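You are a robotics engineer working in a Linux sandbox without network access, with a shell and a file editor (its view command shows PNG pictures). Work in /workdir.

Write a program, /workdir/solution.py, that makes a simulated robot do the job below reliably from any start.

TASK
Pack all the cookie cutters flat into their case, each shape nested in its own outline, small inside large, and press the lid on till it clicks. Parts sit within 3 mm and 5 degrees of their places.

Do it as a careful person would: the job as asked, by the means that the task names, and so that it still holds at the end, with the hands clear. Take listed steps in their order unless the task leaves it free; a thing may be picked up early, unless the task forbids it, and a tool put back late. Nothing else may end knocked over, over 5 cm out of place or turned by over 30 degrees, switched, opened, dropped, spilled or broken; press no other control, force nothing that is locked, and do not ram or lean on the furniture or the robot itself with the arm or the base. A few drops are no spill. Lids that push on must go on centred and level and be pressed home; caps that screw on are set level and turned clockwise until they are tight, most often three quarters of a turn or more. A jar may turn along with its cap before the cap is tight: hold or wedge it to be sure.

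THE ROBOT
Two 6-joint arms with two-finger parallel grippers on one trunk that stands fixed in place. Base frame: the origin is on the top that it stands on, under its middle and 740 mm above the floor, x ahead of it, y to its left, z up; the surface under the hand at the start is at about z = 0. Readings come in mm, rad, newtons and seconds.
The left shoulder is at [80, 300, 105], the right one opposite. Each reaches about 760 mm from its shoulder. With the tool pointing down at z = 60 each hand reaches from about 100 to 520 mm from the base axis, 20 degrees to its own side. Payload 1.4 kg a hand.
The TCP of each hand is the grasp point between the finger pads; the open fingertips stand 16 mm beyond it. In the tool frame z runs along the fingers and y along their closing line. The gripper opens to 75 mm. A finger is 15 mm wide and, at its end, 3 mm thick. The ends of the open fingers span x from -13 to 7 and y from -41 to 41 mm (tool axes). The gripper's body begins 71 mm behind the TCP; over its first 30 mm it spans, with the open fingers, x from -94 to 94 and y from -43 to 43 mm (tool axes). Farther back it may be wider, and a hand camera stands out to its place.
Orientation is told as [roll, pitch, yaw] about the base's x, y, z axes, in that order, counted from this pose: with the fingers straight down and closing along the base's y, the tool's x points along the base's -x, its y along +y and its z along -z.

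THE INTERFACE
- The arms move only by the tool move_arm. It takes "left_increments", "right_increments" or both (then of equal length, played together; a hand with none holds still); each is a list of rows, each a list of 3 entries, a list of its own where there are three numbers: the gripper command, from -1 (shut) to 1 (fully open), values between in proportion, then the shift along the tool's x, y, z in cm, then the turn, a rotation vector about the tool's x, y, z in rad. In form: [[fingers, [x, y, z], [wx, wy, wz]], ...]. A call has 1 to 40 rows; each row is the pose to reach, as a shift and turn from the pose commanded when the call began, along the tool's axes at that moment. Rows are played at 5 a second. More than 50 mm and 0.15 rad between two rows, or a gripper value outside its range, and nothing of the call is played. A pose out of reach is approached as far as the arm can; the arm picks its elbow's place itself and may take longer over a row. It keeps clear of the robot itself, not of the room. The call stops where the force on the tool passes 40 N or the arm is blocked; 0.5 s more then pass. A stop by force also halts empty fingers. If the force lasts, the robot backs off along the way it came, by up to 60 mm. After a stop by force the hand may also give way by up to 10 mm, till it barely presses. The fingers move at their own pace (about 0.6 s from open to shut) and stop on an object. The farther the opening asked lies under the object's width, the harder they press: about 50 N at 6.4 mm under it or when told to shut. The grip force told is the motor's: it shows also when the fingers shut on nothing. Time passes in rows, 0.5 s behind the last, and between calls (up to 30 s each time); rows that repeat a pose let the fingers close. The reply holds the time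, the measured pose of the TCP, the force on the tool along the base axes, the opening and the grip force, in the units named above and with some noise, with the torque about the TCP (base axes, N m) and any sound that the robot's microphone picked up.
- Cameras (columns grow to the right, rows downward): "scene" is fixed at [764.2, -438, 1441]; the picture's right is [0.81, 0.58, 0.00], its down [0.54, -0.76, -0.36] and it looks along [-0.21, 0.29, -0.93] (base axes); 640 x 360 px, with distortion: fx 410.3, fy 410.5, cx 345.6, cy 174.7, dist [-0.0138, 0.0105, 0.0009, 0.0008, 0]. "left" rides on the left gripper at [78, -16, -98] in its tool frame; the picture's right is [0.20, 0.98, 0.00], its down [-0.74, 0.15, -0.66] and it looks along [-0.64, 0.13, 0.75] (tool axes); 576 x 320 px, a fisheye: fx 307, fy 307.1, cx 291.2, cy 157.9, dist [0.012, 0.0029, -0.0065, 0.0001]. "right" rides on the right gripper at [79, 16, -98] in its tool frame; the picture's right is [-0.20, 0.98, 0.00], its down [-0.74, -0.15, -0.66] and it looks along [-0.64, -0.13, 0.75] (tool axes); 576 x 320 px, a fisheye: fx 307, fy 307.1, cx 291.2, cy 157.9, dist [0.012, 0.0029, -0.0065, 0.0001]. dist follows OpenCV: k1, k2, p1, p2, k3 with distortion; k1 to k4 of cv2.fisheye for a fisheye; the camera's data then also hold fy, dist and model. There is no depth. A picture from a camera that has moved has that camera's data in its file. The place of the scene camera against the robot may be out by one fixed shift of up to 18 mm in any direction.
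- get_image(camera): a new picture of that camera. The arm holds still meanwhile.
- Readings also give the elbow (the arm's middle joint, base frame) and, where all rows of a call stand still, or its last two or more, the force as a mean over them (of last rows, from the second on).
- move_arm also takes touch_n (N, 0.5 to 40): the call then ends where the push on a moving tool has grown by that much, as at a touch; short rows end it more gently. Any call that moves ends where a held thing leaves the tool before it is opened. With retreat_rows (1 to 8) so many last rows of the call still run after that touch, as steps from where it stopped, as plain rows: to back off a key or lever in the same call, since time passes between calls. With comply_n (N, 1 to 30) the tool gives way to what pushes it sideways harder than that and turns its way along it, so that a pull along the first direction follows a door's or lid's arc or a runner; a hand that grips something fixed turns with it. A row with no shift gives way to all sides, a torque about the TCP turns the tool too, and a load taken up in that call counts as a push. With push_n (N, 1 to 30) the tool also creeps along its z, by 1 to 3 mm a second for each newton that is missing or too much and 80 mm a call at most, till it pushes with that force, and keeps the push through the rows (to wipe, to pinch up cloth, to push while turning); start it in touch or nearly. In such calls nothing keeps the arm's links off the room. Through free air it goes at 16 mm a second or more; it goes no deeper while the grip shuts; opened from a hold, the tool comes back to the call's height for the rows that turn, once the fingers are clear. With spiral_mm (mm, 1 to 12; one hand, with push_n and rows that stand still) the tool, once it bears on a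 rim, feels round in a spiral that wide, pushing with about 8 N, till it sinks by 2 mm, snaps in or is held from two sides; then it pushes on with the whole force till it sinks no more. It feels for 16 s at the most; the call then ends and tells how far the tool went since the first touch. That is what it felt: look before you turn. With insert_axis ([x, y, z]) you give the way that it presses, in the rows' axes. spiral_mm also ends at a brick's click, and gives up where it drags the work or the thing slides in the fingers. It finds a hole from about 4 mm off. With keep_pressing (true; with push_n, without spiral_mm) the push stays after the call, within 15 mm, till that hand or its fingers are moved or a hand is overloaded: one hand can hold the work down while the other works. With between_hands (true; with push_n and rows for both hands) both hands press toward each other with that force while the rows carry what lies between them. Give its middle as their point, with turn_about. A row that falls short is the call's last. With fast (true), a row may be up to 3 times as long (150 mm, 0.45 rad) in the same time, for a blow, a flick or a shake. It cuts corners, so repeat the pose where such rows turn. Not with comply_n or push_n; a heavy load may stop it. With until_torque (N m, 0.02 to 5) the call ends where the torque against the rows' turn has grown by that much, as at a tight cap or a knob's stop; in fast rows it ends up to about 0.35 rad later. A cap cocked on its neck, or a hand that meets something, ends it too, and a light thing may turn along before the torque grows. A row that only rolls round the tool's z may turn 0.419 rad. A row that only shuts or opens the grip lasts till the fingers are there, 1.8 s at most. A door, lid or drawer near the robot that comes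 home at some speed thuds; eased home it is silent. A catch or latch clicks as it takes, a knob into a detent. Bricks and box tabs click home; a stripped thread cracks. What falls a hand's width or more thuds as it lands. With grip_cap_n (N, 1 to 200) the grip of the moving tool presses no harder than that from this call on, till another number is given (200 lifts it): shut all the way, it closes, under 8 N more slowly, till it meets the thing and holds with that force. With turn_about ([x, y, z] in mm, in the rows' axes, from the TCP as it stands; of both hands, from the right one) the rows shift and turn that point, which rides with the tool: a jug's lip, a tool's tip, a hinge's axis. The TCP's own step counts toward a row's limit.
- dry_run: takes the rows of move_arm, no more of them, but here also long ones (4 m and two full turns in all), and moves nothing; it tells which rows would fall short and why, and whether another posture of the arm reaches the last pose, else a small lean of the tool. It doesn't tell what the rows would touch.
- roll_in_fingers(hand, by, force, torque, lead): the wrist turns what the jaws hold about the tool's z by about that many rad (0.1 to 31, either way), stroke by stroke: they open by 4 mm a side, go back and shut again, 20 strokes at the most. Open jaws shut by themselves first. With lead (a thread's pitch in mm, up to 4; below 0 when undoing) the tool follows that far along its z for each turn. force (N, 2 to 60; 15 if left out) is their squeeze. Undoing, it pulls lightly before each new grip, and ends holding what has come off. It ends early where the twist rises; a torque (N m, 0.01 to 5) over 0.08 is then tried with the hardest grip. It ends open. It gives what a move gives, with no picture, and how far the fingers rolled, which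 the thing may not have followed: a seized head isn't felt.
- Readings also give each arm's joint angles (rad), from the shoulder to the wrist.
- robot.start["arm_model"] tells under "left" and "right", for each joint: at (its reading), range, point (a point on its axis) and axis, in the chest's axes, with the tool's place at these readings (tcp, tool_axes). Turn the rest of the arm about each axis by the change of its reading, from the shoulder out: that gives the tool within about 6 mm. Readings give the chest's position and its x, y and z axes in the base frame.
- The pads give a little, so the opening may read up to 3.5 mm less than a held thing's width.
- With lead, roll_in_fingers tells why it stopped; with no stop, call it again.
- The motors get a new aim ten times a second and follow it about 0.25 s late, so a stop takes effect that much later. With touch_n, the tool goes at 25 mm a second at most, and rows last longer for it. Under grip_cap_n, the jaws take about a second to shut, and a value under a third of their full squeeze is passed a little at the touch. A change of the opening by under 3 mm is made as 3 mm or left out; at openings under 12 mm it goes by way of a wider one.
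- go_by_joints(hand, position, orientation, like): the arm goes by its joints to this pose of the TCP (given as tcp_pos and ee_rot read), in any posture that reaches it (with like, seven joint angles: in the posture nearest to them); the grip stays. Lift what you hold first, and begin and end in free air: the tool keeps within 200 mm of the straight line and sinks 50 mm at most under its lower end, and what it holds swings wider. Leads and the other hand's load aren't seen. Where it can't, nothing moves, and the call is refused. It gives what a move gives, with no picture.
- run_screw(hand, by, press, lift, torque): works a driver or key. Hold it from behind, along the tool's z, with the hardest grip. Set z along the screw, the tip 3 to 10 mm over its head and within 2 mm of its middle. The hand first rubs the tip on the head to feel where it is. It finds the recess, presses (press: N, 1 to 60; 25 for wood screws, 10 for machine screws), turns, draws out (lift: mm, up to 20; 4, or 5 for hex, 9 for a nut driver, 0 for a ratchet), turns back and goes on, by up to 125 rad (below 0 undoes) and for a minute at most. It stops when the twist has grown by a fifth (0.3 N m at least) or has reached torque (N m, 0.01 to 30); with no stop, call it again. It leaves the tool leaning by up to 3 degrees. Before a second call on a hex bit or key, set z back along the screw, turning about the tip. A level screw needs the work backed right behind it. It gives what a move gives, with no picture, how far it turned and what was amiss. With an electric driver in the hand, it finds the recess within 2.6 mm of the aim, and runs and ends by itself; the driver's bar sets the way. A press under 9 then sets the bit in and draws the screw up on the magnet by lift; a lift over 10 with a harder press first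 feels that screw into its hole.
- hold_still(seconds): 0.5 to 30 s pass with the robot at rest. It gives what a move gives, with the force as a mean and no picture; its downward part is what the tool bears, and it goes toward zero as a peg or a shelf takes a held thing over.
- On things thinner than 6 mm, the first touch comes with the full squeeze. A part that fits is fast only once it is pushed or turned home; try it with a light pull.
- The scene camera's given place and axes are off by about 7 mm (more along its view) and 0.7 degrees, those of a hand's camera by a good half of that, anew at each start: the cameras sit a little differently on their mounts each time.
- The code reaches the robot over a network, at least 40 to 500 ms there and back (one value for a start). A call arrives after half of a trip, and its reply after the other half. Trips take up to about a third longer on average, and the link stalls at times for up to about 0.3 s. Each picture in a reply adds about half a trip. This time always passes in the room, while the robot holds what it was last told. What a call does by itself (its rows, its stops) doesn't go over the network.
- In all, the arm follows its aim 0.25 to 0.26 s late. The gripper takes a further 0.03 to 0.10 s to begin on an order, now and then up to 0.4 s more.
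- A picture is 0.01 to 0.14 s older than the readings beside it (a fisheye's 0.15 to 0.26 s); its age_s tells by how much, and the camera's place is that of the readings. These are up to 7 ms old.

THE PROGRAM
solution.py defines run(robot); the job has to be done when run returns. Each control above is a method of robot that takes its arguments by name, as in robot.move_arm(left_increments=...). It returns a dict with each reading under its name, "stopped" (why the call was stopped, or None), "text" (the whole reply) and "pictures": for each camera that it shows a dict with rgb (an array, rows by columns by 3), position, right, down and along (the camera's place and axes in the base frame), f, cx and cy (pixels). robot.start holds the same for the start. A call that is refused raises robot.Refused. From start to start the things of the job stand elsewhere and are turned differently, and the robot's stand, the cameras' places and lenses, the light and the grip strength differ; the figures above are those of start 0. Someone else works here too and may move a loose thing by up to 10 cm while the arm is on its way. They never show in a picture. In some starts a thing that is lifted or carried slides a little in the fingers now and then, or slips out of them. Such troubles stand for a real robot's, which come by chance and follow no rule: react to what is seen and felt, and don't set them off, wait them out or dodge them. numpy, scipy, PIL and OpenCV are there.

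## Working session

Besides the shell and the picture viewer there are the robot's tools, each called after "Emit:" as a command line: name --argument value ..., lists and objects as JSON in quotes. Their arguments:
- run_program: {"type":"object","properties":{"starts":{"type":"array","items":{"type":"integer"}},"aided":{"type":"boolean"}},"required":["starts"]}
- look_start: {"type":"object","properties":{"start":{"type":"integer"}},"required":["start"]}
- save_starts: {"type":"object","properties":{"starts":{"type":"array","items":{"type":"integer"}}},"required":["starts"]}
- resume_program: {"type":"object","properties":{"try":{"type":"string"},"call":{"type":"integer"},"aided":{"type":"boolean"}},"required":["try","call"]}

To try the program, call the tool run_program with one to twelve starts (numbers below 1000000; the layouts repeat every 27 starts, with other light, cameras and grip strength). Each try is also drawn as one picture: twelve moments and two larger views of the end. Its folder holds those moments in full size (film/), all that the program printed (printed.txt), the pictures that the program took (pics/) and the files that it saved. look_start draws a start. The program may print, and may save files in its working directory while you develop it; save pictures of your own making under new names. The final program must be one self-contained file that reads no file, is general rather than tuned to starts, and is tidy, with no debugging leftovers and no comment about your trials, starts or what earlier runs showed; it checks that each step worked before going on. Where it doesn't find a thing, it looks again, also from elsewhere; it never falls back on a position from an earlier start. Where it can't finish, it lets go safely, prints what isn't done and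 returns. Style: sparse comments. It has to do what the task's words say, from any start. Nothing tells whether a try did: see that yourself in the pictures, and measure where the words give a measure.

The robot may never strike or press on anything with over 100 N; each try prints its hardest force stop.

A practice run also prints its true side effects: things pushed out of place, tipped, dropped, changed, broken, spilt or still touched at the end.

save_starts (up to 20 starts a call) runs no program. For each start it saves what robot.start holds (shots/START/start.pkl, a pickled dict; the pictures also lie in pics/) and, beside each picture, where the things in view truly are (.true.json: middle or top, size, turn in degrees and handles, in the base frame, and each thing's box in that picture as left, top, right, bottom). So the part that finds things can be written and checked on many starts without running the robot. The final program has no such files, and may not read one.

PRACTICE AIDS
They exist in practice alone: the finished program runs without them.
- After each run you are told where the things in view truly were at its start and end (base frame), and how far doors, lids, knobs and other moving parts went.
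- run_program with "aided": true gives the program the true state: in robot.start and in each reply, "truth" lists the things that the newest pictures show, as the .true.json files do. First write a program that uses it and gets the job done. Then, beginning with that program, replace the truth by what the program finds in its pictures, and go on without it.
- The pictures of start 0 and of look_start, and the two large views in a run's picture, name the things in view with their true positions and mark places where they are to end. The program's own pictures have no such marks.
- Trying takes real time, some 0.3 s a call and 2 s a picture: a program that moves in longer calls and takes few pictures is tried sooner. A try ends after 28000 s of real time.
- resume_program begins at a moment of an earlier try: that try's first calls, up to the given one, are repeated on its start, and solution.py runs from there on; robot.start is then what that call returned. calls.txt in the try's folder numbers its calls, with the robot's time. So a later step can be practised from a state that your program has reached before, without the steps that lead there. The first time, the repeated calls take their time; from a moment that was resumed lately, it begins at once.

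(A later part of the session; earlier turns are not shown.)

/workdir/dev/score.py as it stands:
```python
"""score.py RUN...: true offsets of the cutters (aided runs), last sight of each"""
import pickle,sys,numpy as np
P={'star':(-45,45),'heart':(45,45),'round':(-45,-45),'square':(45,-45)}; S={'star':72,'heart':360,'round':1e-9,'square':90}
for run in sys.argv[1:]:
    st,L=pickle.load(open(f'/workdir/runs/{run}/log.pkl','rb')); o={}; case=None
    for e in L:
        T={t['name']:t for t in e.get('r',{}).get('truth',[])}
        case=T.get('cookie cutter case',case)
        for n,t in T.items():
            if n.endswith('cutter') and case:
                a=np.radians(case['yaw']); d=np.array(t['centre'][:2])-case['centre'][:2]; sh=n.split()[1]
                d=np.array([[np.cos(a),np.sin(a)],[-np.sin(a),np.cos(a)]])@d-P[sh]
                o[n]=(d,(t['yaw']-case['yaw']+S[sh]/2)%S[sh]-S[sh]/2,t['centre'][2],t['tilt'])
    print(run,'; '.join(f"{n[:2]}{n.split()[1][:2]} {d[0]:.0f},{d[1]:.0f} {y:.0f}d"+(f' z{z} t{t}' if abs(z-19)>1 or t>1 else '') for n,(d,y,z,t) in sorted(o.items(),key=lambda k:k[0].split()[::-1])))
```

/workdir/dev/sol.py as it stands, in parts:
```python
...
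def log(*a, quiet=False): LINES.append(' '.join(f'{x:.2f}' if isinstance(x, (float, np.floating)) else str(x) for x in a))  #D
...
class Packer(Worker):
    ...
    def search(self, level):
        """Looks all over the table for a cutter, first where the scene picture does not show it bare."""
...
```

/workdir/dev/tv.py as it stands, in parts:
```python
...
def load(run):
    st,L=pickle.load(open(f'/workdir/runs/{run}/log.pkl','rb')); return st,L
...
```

```bash
cd /workdir; python3 dev/score.py 038_start{56,57,76,58,62,64,65,71} 2>&1 | cut -c1-220; cat > dev/stops.py <<'EOF'
import pickle,sys,numpy as np,re
for run in sys.argv[1:]:
    st,L=pickle.load(open(f'/workdir/runs/{run}/log.pkl','rb')); k=0
    for n,e in enumerate(L):
        r=e.get('r',{}); t=r.get('text','')
        if e['call']=='move_arm' and (r.get('stopped') or 'short' in t or 'out of reach' in t):
            h='left' if 'left_increments' in e['kw'] or e['kw'].get('hand')=='left' else 'right'
            p=[x['r'] for x in L[:n] if h+'_tcp_pos' in x.get('r',{})][-1]
            rows=e['kw'].get(h+'_increments',[]); k+=1
            if k>5: continue
            J=lambda r:(np.array(r[h+'_joint angles'])[[0,1,3,4,5,6]]*1000).astype(int)
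            print(run,n+1,h,len(rows),J(p),p[h+'_tcp_pos'],'->',J(r),r[h+'_tcp_pos'])
            print('     ',' '.join(l for l in t.splitlines() if re.search('stopped|short|out of reach|heard',l))[:260])
    print(run,'stops',k)
EOF
python3 dev/stops.py 038_start{60,69,59,56,62,65,75}
```

```text
038_start56 lahe -0,-0 -1d; mehe 2,0 -1d; smhe 0,0 -1d; laro -0,-0 -0d; mero -1,0 -0d; smro -0,1 -0d; tiro 0,0 -0d; lasq 0,1 0d; mesq 1,0 0d; smsq 2,1 0d; last -2,-2 1d; mest -2,2 0d; smst 2,2 -1d
038_start57 lahe -0,-0 1d; mehe 0,0 0d; smhe 2,2 0d; laro 0,0 -0d; mero -0,-0 0d; smro -0,1 -0d; tiro -0,1 -0d; lasq 2,1 0d; mesq 2,1 0d; smsq 1,0 0d; last -1,-2 0d; mest -2,-1 0d; smst 2,-0 0d
038_start76 lahe 0,-1 0d; mehe 0,2 0d; smhe -0,1 0d; laro 0,-1 -0d; mero -0,-0 -0d; smro -1,0 -0d; tiro -1,0 -0d; lasq 1,-1 0d; mesq 1,0 1d; smsq -0,2 0d; last 3,0 0d; mest -3,-1 0d; smst 1,-1 0d
038_start58 lahe -0,-0 0d; mehe 1,1 0d; smhe 0,3 -1d; laro -0,-0 0d; mero 0,0 -0d; smro 0,0 -0d; tiro 0,2 -0d; lasq -0,0 0d; mesq 2,1 0d; smsq 1,0 0d; last -3,0 -1d; mest -2,-1 -1d; smst -0,3 0d
038_start62 lahe -0,-0 1d; mehe 0,0 1d; smhe 1,1 0d; laro -1,0 -0d; mero -2,1 -0d; smro -2,2 -0d; tiro -4,3 -0d; lasq -0,-1 0d; mesq 1,0 0d; smsq 1,2 0d; last 0,2 -1d; mest -2,2 -1d; smst -0,0 0d
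038_start64 lahe 1,-0 1d; mehe 1,1 1d; smhe 0,2 1d; laro 0,0 -0d; mero 0,0 -0d; smro 0,2 0d; tiro 1,1 -0d; lasq 0,-0 0d; mesq 0,1 0d; smsq 1,0 0d; last 3,2 -1d; mest -2,-1 0d; smst 3,2 0d
038_start65 lahe 0,0 0d; mehe 0,2 0d; smhe 1,2 0d; laro -0,-0 -0d; mero 1,1 -0d; smro 1,1 -0d; tiro 1,1 -0d; lasq 0,1 -1d; mesq 1,0 -1d; smsq 2,1 -1d; last -2,2 1d; mest -2,2 0d; smst 2,1 0d
038_start71 lahe 1,1 0d; mehe 0,3 0d; smhe 1,2 -1d; laro -0,-0 -0d; mero -0,1 -0d; smro 0,2 -0d; tiro 0,2 0d; lasq -0,0 0d; mesq 1,0 0d; smsq 2,1 0d; last -2,1 0d; mest -2,-1 0d; smst 3,2 1d
038_start60 943 left 24 [  752   592  1192   860  1581 -1573] [481.1, -31.7, 120.2] -> [-262  134 1667  937 1199 -721] [426.8, 364.4, 135.3]
      stopped in row 21 (left hand): the arm was blocked (hand on something outside); the commanded pose is now the measured one
038_start60 974 left 24 [  756   614  1155   878  1583 -1567] [483.2, -35.3, 120.0] -> [-264  143 1655  953 1206 -675] [424.9, 364.9, 135.4]
      stopped in row 21 (left hand): the arm was blocked (hand on something outside); the commanded pose is now the measured one
038_start60 1005 left 24 [  750   616  1141   887  1581 -1578] [485.2, -34.3, 123.1] -> [-260  148 1646  955 1206 -698] [427.5, 364.1, 136.0]
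      stopped in row 21 (left hand): the arm was blocked (hand on something outside); the commanded pose is now the measured one
038_start60 1036 left 24 [  756   599  1171   871  1583 -1574] [481.6, -34.2, 123.5] -> [-258  145 1642  963 1216 -682] [425.4, 364.1, 137.8]
      stopped in row 21 (left hand): the arm was blocked (forearm on something outside); the commanded pose is now the measured one
038_start60 1067 left 24 [  752   609  1161   866  1583 -1580] [485.4, -34.8, 122.3] -> [-276  126 1676  969 1225 -639] [414.2, 367.2, 133.2]
      stopped in row 21 (left hand): the arm was blocked (hand on something outside); the commanded pose is now the measured one
038_start60 stops 12
038_start69 586 right 3 [1407  627 1353 1059 1520 1368] [80.7, 141.4, 38.6] -> [1407  627 1353 1059 1506 1321] [79.1, 139.7, 39.7]
      right hand out of reach, approached as far as the arm can: row 1 (row 1: the arm would meet the robot's body; short by 6.0 mm and 0.035 rad)
038_start69 587 right 6 [1407  627 1353 1059 1506 1321] [79.1, 139.7, 39.7] -> [1405  627 1349 1059 1504 1312] [79.1, 140.6, 40.6]
      right hand out of reach, approached as far as the arm can: row 1 (row 1: the arm would meet the robot's body; short by 14.0 mm and 0.017 rad)
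038_start69 588 right 6 [1405  627 1349 1059 1504 1312] [79.1, 140.6, 40.6] -> [1407  627 1347 1059 1504 1312] [78.9, 140.7, 40.7]
      right hand out of reach, approached as far as the arm can: row 1 (row 1: the arm would meet the robot's body; short by 14.0 mm and 0.017 rad)
038_start69 589 right 6 [1407  627 1347 1059 1504 1312] [78.9, 140.7, 40.7] -> [1407  627 1347 1059 1504 1312] [79.0, 140.8, 40.8]
      right hand out of reach, approached as far as the arm can: row 1 (row 1: the arm would meet the robot's body; short by 14.0 mm and 0.017 rad)
038_start69 590 right 6 [1407  627 1347 1059 1504 1312] [79.0, 140.8, 40.8] -> [1407  627 1344 1063 1504 1312] [79.0, 141.4, 41.9]
      right hand out of reach, approached as far as the arm can: row 1 (row 1: the arm would meet the robot's body; short by 11.0 mm and 0.017 rad)
038_start69 stops 11
038_start59 30 right 22 [1103 -469 2358 1293 1534 -658] [127.1, -213.4, 81.3] -> [ 265 -361 2283 1265 1552  -73] [178.4, -267.8, 86.1]
      right hand out of reach, approached as far as the arm can: row 20 (row 20: the arm would meet the robot's body; short by 4.0 mm and 0.0 rad)
038_start59 489 right 14 [1494  583 1276  894 1564 -490] [116.0, 169.9, 75.8] -> [ 1541   531  1429   719  1595 -1471] [123.1, 204.0, 78.8]
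      right hand out of reach, approached as far as the arm can: row 12 (row 12: the arm would meet the other arm; short by 13.0 mm and 0.017 rad)
038_start59 504 right 24 [1484  579 1297  789 1557 -728] [129.7, 193.3, 80.4] -> [1457  609 1239  878 1546 -171] [117.7, 176.7, 74.7]
      right hand out of reach, approached as far as the arm can: row 7 (row 7: the arm would meet the robot's body; short by 6.0 mm and 0.157 rad)
038_start59 636 right 9 [  892   -10  1719  1213  1524 -1569] [290.0, -72.9, 158.6] -> [1257 -483 2346 1312 1539 -696] [115.1, -205.2, 86.0]
      right hand out of reach, approached as far as the arm can: row 7 (row 7: the arm would meet the robot's body; short by 6.0 mm and 0.017 rad)
038_start59 785 right 21 [1506  -89 1939  927 1492   61] [63.3, -6.3, 118.6] -> [1513  -77 1939  883 1491  -19] [64.7, 3.9, 117.0]
      right hand out of reach, approached as far as the arm can: row 1 (row 1: the arm would meet the robot's body; short by 4.0 mm and 0.035 rad)
038_start59 stops 11
038_start56 717 right 6 [-476  752 1126  972 1587   16] [484.8, -521.0, 38.2] -> [-475  630 1127  991 1587   16] [484.9, -520.6, 92.7]
      stopped in row 6 (right hand): the held thing left the tool; the commanded pose is now the measured one
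038_start56 stops 1
038_start62 512 right 19 [ 152  152 1871 1002 1801  885] [364.5, -258.4, 68.0] -> [1349  679 1124 1107 1581 1442] [126.1, 185.2, 76.9]
      right hand out of reach, approached as far as the arm can: row 17 (row 17: the arm would meet the other arm; short by 7.0 mm and 0.0 rad) stopped in row 17 (left hand): the arm was blocked (arm near the other arm); the commanded pose is now the measured one
038_start62 698 right 13 [ 1038   688  2029  -855  1670 -1564] [399.9, 159.2, 42.5] -> [ 1349   476  2478 -1084  1698 -1557] [226.1, 142.6, 40.1]
      stopped in row 13 (right hand): the held thing left the tool; the commanded pose is now the measured one
038_start62 stops 2
038_start65 30 right 6 [1107 -260 2311 1122 1613 -417] [149.0, -177.5, 62.2] -> [1108 -232 2372 1035 1616 -387] [148.1, -176.9, 42.5]
      right hand out of reach, approached as far as the arm can: row 4 (row 4: the arm would meet the robot's body; short by 13.0 mm and 0.0 rad)
038_start65 stops 1
038_start75 694 right 1 [ 298  333 1758 1006 1559  840] [364.9, -169.9, 44.1] -> [ 304  353 1777  993 1550  862] [361.0, -167.1, 33.8]
      stopped in row 1 (right hand): the force on the tool passed its limit at 40 N (the readings are from after the stop); the commanded pose is now the measured one
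038_start75 stops 1
```

```bash
cd /workdir && ls runs/038_start60/pics | tail -30 | tr '\n' ' '; grep -nE "^(pick|TROUBLE|aside|dragged|lid|survey|STOP)" runs/038_start60/log.txt | sed -E 's/right_tcp.*//; s/left joints allow.*//' | tail -52 | head -24 | cut -c1-160; cat src/60_table.py; cat dev/pics.py | head -20
```

```text
947_right.json 947_right.png 948_right.json 948_right.png 954_right.json 954_right.png 957_right.json 957_right.png 958_right.json 958_right.png 961_right.json 961_right.png 964_right.json 964_right.png 965_scene.json 965_scene.png 969_right.json 969_right.png 973_right.json 973_right.png 977_right.json 977_right.png 981_right.json 981_right.png 986_right.json 986_right.png 993_left.json 993_left.png 997_scene.json 997_scene.png 1402:pick large round cutter [ 801.  -165.8   -0. ] cost 12.34 q [  218.5  1166.2   793.    216.    -83.9 -1584.2] tilt 0.98 24.76
1445:aside [ 437.9 -337.6] 1
1453:survey 0 0 0ro [-10.7   2.5]
1454:pick large round cutter [ 440.  -338.6    0. ] cost 0.98 q [-210.4  459.5 1650.2 1020.4  -14.9 1649.8] tilt 0.00 75.00
1532:survey 0 0 [-10.7   2.5]
1565:lid 0.91 178 [-4.8  9.5 -6.9 12.1 -3.1  0.9]
1572:STOP : [25.0, -300.2, 363.0] 
1574:TROUBLE the arm was stopped
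1576:survey 0 0 [-10.7   2.5]
1597:lid 0.90 181 [-0.4  0.1 -5.5  7.9 -4.8  2.4]
1604:STOP : [28.0, -299.0, 364.0] 
1606:TROUBLE the arm was stopped
1608:survey 0 0 [-10.7   2.5]
1629:lid 0.90 178 [-0.3  0.6 -4.7  4.5 -6.3  2.3]
1636:STOP : [26.1, -300.1, 363.2] 
1638:TROUBLE the arm was stopped
1640:survey 0 0 [-10.7   2.5]
1661:lid 0.88 175 [-0.5  0.9 -4.4  1.8 -6.3  1.6]
1668:STOP : [24.0, -298.9, 362.8] 
1670:TROUBLE the arm was stopped
1672:survey 0 0 2 [-10.7   2.5]
1693:lid 0.90 174 [-0.4  1.3 -3.6 -1.4 -6.8  1.5]
1700:STOP : [24.1, -299.9, 362.8] 
1702:TROUBLE the arm was stopped
# ---------------------------------------------------------------- the scene picture

CELL = 3.
GRID = np.stack(np.meshgrid(np.arange(-420, 1020, CELL), np.arange(-900, 900, CELL), indexing='ij'), -1)


def disc(size):
    return cv2.getStructuringElement(cv2.MORPH_ELLIPSE, (int(size / CELL) | 1,) * 2)


def morph(mask, operation, size):
    return cv2.morphologyEx(mask.astype(np.uint8), operation, disc(size)) > 0


def ring_mean(image, inner, outer):
    span = np.arange(-(outer // CELL), outer // CELL + 1) * CELL
    radius = np.hypot(span, span[:, None])
    kernel = ((radius >= inner) & (radius <= outer)).astype(np.float32)
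    return cv2.filter2D(image.astype(np.float32), -1, kernel / kernel.sum())


def blobs(mask):
    count, labels = cv2.connectedComponents(mask.astype(np.uint8))
    return [labels == k for k in range(1, count)]


def cell(xy):
    return tuple(np.moveaxis(np.clip((xy - GRID[0, 0]) / CELL + .5, 0, np.array(GRID.shape[:2]) - 1).astype(int), -1, 0))


class TopView:
    """The scene picture seen from straight above, sorted by colour against the table's own."""

    def __init__(self, view, balls, bases):
        X = apply(inv(view.told), np.dstack([GRID, GRID[..., 0] * 0 + HEIGHT / 2]))
        uv = view.pixel(X)
        shown = view.inside(uv) & (X[..., 2] > 0)
        logs = np.log(cv2.remap(view.rgb, uv.astype(np.float32), None, cv2.INTER_LINEAR) + 10)
        tones = np.dstack([logs[..., 0] - logs[..., 1], logs[..., 1], logs[..., 2] - logs[..., 1]])
        front = shown & (np.abs(GRID - [330, 0]) < [270, 420]).all(-1)
        front &= tones @ [2, 0, 1] < np.percentile(tones[front] @ [2, 0, 1], 55)
        tones -= np.median(tones[front], axis=0)
        plain = shown & (np.abs(tones[..., 0]) < .11) & (np.abs(tones[..., 2]) < .15)
        main = morph(morph(plain & (tones[..., 0] < .085), cv2.MORPH_OPEN, 30), cv2.MORPH_CLOSE, 110)
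        hull = cv2.convexHull(cv2.findNonZero(np.uint8(max(blobs(main), key=np.sum))))
        self.top = cv2.fillConvexPoly(np.zeros(main.shape, np.uint8), hull, 1) > 0
        weight = (plain & self.top).astype(np.float32)[..., None] + 1e-4
        tones -= cv2.blur(tones * weight, (51, 51)) / cv2.blur(weight, (51, 51))[..., None]
        red, light, blue = np.moveaxis(tones * shown[..., None], -1, 0)
        self.bare = shown & self.top & (np.abs(red) < .08) & (np.abs(blue) < .1) & (np.abs(light + .1) < .3)
        self.light, self.in_reach = light, norm(GRID[:, :, None] - bases).min(-1) < 850
        outside = cv2.distanceTransform(np.uint8(~self.top), cv2.DIST_L2, 3) * CELL
        self.overhang = outside * np.where(shown, 1, .3)
        self.inks = {'red': ramp(red, .15, .35) * ramp(blue, -.12, 0) * ramp(red - blue, .05, .15),
                     'yellow': ramp(-blue, .08, .25) * ramp(red, .03, .12),
                     'blue': ramp(blue, .12, .3) * ramp(-red, -.15, -.05),
                     'white': ramp(light + red, .08, .25) * ramp(red, .02, .07) * ramp(blue, -.1, -.02)}
        self.hidden = np.zeros(main.shape, np.uint8)
        eye = view.told[:3, 3]
        for x, y, z, radius in balls:
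            scale = eye[2] / (eye[2] - z)
            at = (eye[:2] + ([x, y] - eye[:2]) * scale - GRID[0, 0]) / CELL
            cv2.circle(self.hidden, (int(at[1]), int(at[0])), int((radius * scale + 10) / CELL), 1, -1)
        self.hidden = (self.hidden > 0) | ~shown
        self.lid = self.find_square(ramp(red, .3, .5), LID_HALF)
        self.case = self.find_square(ramp(light + 2 * red, .12, .3) * ramp(-red, -.55, -.4), CASE_HALF)

    def find_square(self, ink, half):
        """The pose of the square of that size that the ink fills best, and how well it does."""
        ink = np.where(self.hidden, .3, ink * self.top).astype(np.float32)
        span = np.arange(-54, 55) * CELL
        local, best = np.stack(np.meshgrid(span, span, indexing='ij'), -1), (None, 0.)
        for yaw in np.arange(0, PI / 2, PI / 48):
            size = np.abs(local @ flat(0, 0, yaw)[:2, :2]).max(-1) - half
            inside, outside = size < 0, (size >= 0) & (size < 18)
            score = cv2.filter2D(ink, -1, np.float32(inside / inside.sum() - .6 * outside / outside.sum()))
            if score.max() > best[1]:
                best = flat(*GRID.reshape(-1, 2)[score.argmax()], yaw), score.max()
        return best

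    def cutters(self, covered):
        """Level and place of each coloured ring outside the covered area."""
        free = morph(self.top, cv2.MORPH_ERODE, 50) & self.in_reach & ~covered & ~self.hidden
        around, found = ring_mean(self.bare, 40, 52), []
        for level, colour in enumerate(COLOURS):
            ink = self.inks[colour] * ~covered
            score = ring_mean(ink, 0, 36 - 4 * level) - ring_mean(ink, 42 - 4 * level, 54 - 4 * level)
            score = cv2.GaussianBlur(score, (0, 0), 2)
            ok = free & (score > .13) & (score == cv2.dilate(score, disc(80))) & (around > .3)
            if colour == 'white':
                ok &= (around > .6) & (ring_mean(self.light, 14, 21) > ring_mean(self.light, 0, 8) + .1)
            found += [(level, xy) for xy in GRID[ok] if all(norm(xy - other) > 40 for _, other in found)]
        return found


"""pics.py RUN out n1 n2 ...: contact sheet of the pictures of those calls, with truth of a name"""
import pickle,sys,cv2,numpy as np
run,out=sys.argv[1:3]; ns=[int(a) for a in sys.argv[3:] if a.isdigit()]; name=[a for a in sys.argv[3:] if not a.isdigit()]
st,L=pickle.load(open(f'/workdir/runs/{run}/log.pkl','rb')); ims=[]
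for n in ns:
    r=L[n-1]['r']
    for c,p in r['pictures'].items():
        im=cv2.imdecode(p['rgb'],1)[...,::-1].copy(); im=cv2.resize(im,(576,320))
        cv2.putText(im,str(n),(5,20),0,.7,(255,255,255),2); ims.append(im)
    for t in r.get('truth',[]):
        if name and name[0] in t['name']: print(n,t['name'],t['centre'],t['yaw'],t['tilt'])
while len(ims)%2: ims.append(ims[0]*0)
cv2.imwrite(out,np.vstack([np.hstack(ims[k:k+2]) for k in range(0,len(ims),2)]))
```

```bash
cd /workdir && python3 - <<'EOF'
import cv2,numpy as np
a=cv2.imread('runs/038_start60/pics/997_scene.png'); a=cv2.resize(a,None,fx=1.7,fy=1.7,interpolation=cv2.INTER_CUBIC)
cv2.imwrite('/tmp/a.png',a)
EOF
sed -n 1533,1574p runs/038_start60/log.txt | cut -c1-150 | grep -vE "^(tip|#)"
```

```text
follow [ -2.2   6.4 -23.2  14.1  -0.7  -4.5] [ 1  1 -1 -1 -1  1]
case 0.69 217 [ 0.1  1.7 -0.4  2.7 -6.5 -4. ]
CHECK large star cutter 0.74 0.75 [-0.5 -0.3] [-0.7 -0.4  0.1 16.1  9.7]
  inner [0.9 0.5 0.9 0.2 0.6 0.3]
follow [  1.2   1.9 -11.   -3.3   4.7  -1.1] [-1  1 -1 -1 -1  1]
case 0.74 249 [-0.5 -0.  -0.5 -5.9  5.3 -2.1]
CHECK large heart cutter 0.68 0.68 [1.3 0.5] [  1.7   0.2  -1.1 -13.7  -8.6]
  inner [0.5 0.9 0.2 0.3 1.4 0.1]
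follow [  2.    7.2 -12.3   6.6   1.8   5.5] [-1 -1  1 -1  1 -1]
case 0.67 216 [-0.  -0.5  1.1  0.3 -4.4 -0.3]
CHECK large round cutter 0.64 0.64 [ 0.  -0.5] [-0.2 -0.5 -1.4  1.6 40.9]
  inner [1.3 0.  0.1 0.  1.1 0.  0.5 0. ]
follow [-1.2  0.2 -5.9  5.2  2.3  1.3] [ 1  1 -1  1  1 -1]
case 0.73 230 [-0.3  0.6 -0.3  4.   1.1  1.7]
CHECK large square cutter 0.82 0.89 [-1.  -0.2] [ -0.7  -0.   -1.1 -24.9  -1.3]
  inner [1.3 0.1 0.3 0.7 1.  0.5]
follow [-0.3 -1.8 -3.6  2.5  7.2  2.8] [ 1  1  1 -1  1  1]
lid 0.91 178 [-4.8  9.5 -6.9 12.1 -3.1  0.9]
follow [ 2.7 -4.7 -1.1  3.2  2.6  2. ] [-1 -1  1  1 -1 -1]
follow [ -1.  -12.6  28.   -8.9   3.4  -2.3] [-1  1 -1 -1 -1  1]
case 0.37 123 [ 2.4  6.9 -4.4 37.2 18.5 -6.6]
STOP : [25.0, -300.2, 363.0] left joints allow a turn about the tool's z of: [1.222, -2.967] the left forearm leant on something, up to 17 N chest pos
follow [-940.   245.9 -280.3 -374.3  371.9  720.6] [ 1 -1  1  1  1 -1]
TROUBLE the arm was stopped
```

View /tmp/a.png

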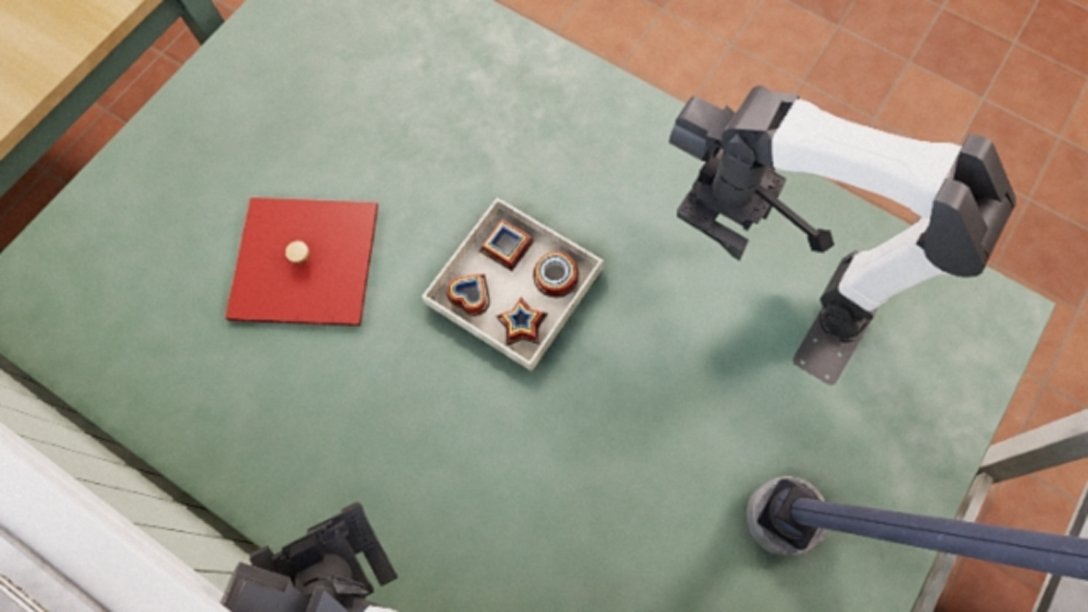

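```bash
cd /workdir; wc -l src/*.py; ls dev runs
```

```text
   124 src/10_head.py
     3 src/15_log.py
   137 src/20_parts.py
   199 src/30_view.py
    67 src/40_kin.py
   312 src/50_arm.py
    95 src/60_table.py
   419 src/62_plan.py
   482 src/70_hand.py
   283 src/75_pack.py
   154 src/80_lid.py
    12 src/90_run.py
  2287 total
dev:
__pycache__
aim.py
build.sh
bundle.py
cal_case.py
cal_cut.py
calls.py
e1.py
e2.py
e3.py
e4.py
e5.py
e6.py
ed.py
evalset.py
fit0.py
fit1.py
harness.py
lay.py
lg.sh
lib0.py
m1.py
m2.py
m3.py
m4.py
m5.py
mkset.py
mont.py
ov.py
p20.py
p21.py
p8.py
p9.py
pics.py
probe_base.py
replay.py
score.py
seq.py
showlog.py
sol.py
stops.py
t10.py
t11.py
t12.py
t13.py
t14.py
t15.py
t16.py
t17.py
t18.py
t19.py
t2.py
t20.py
t21.py
t22.py
t23.py
t24.py
t25.py
t26.py
t27.py
t28.py
t29.py
t3.py
t30.py
t31.py
t32.py
t33.py
t4.py
t40.py
t41.py
t42.py
t43.py
t44.py
t45.py
t5.py
t50.py
t51.py
t52.py
t53.py
t54.py
t55.py
t56.py
t57.py
t58.py
t59.py
t6.py
t60.py
t61.py
t62.py
t63.py
t7.py
t70.py
t8.py
t9.py
t_kin.py
t_plan.py
t_top.py
t_vis.py
tip.py
tl.py
tv.py
vis0.py
vw.py
x.py

runs:
003_start7
004_start0
005_start0
006_start1
006_start24
007_start0
007_start2
008_start0
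009_start0
010_start24
011_start12
011_start24
012_start22
012_start24
012_start3
013_start22
013_start24
013_start3
013_start6
014_start0
014_start1
014_start22
014_start24
014_start8
015_start1
015_start14
015_start24
015_start28
015_start41
016_start24
016_start3
016_start6
017_start0
017_start12
017_start14
017_start22
017_start3
017_start6
018_start0
018_start14
018_start6
019_start0
020_start0
021_start26
021_start3
022_start0
022_start26
022_start6
023_start0
023_start26
023_start3
024_start54
024_start55
024_start56
024_start57
024_start60
024_start61
024_start66
024_start68
024_start69
024_start76
024_start78
024_start80
025_start60
026_start56
026_start60
027_start30
027_start33
027_start37
027_start38
027_start44
027_start48
027_start49
027_start57
027_start76
027_start84
028_start30
028_start33
028_start37
028_start38
028_start44
028_start48
028_start49
028_start57
028_start76
028_start84
029_start30
029_start33
029_start37
029_start38
029_start44
029_start48
029_start49
029_start76
030_start103
030_start44
030_start49
030_start57
030_start71
030_start75
031_start44
032_start44
033_start44
034_start44
035_start103
035_start33
035_start38
035_start44
035_start48
035_start49
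035_start57
035_start71
035_start75
035_start76
036_start103
036_start33
036_start38
036_start44
036_start48
036_start57
037_start103
037_start30
037_start33
037_start38
037_start44
037_start49
037_start57
037_start71
037_start75
037_start76
038_start56
038_start57
038_start58
038_start59
038_start60
038_start62
038_start64
038_start65
038_start69
038_start71
038_start75
038_start76
```

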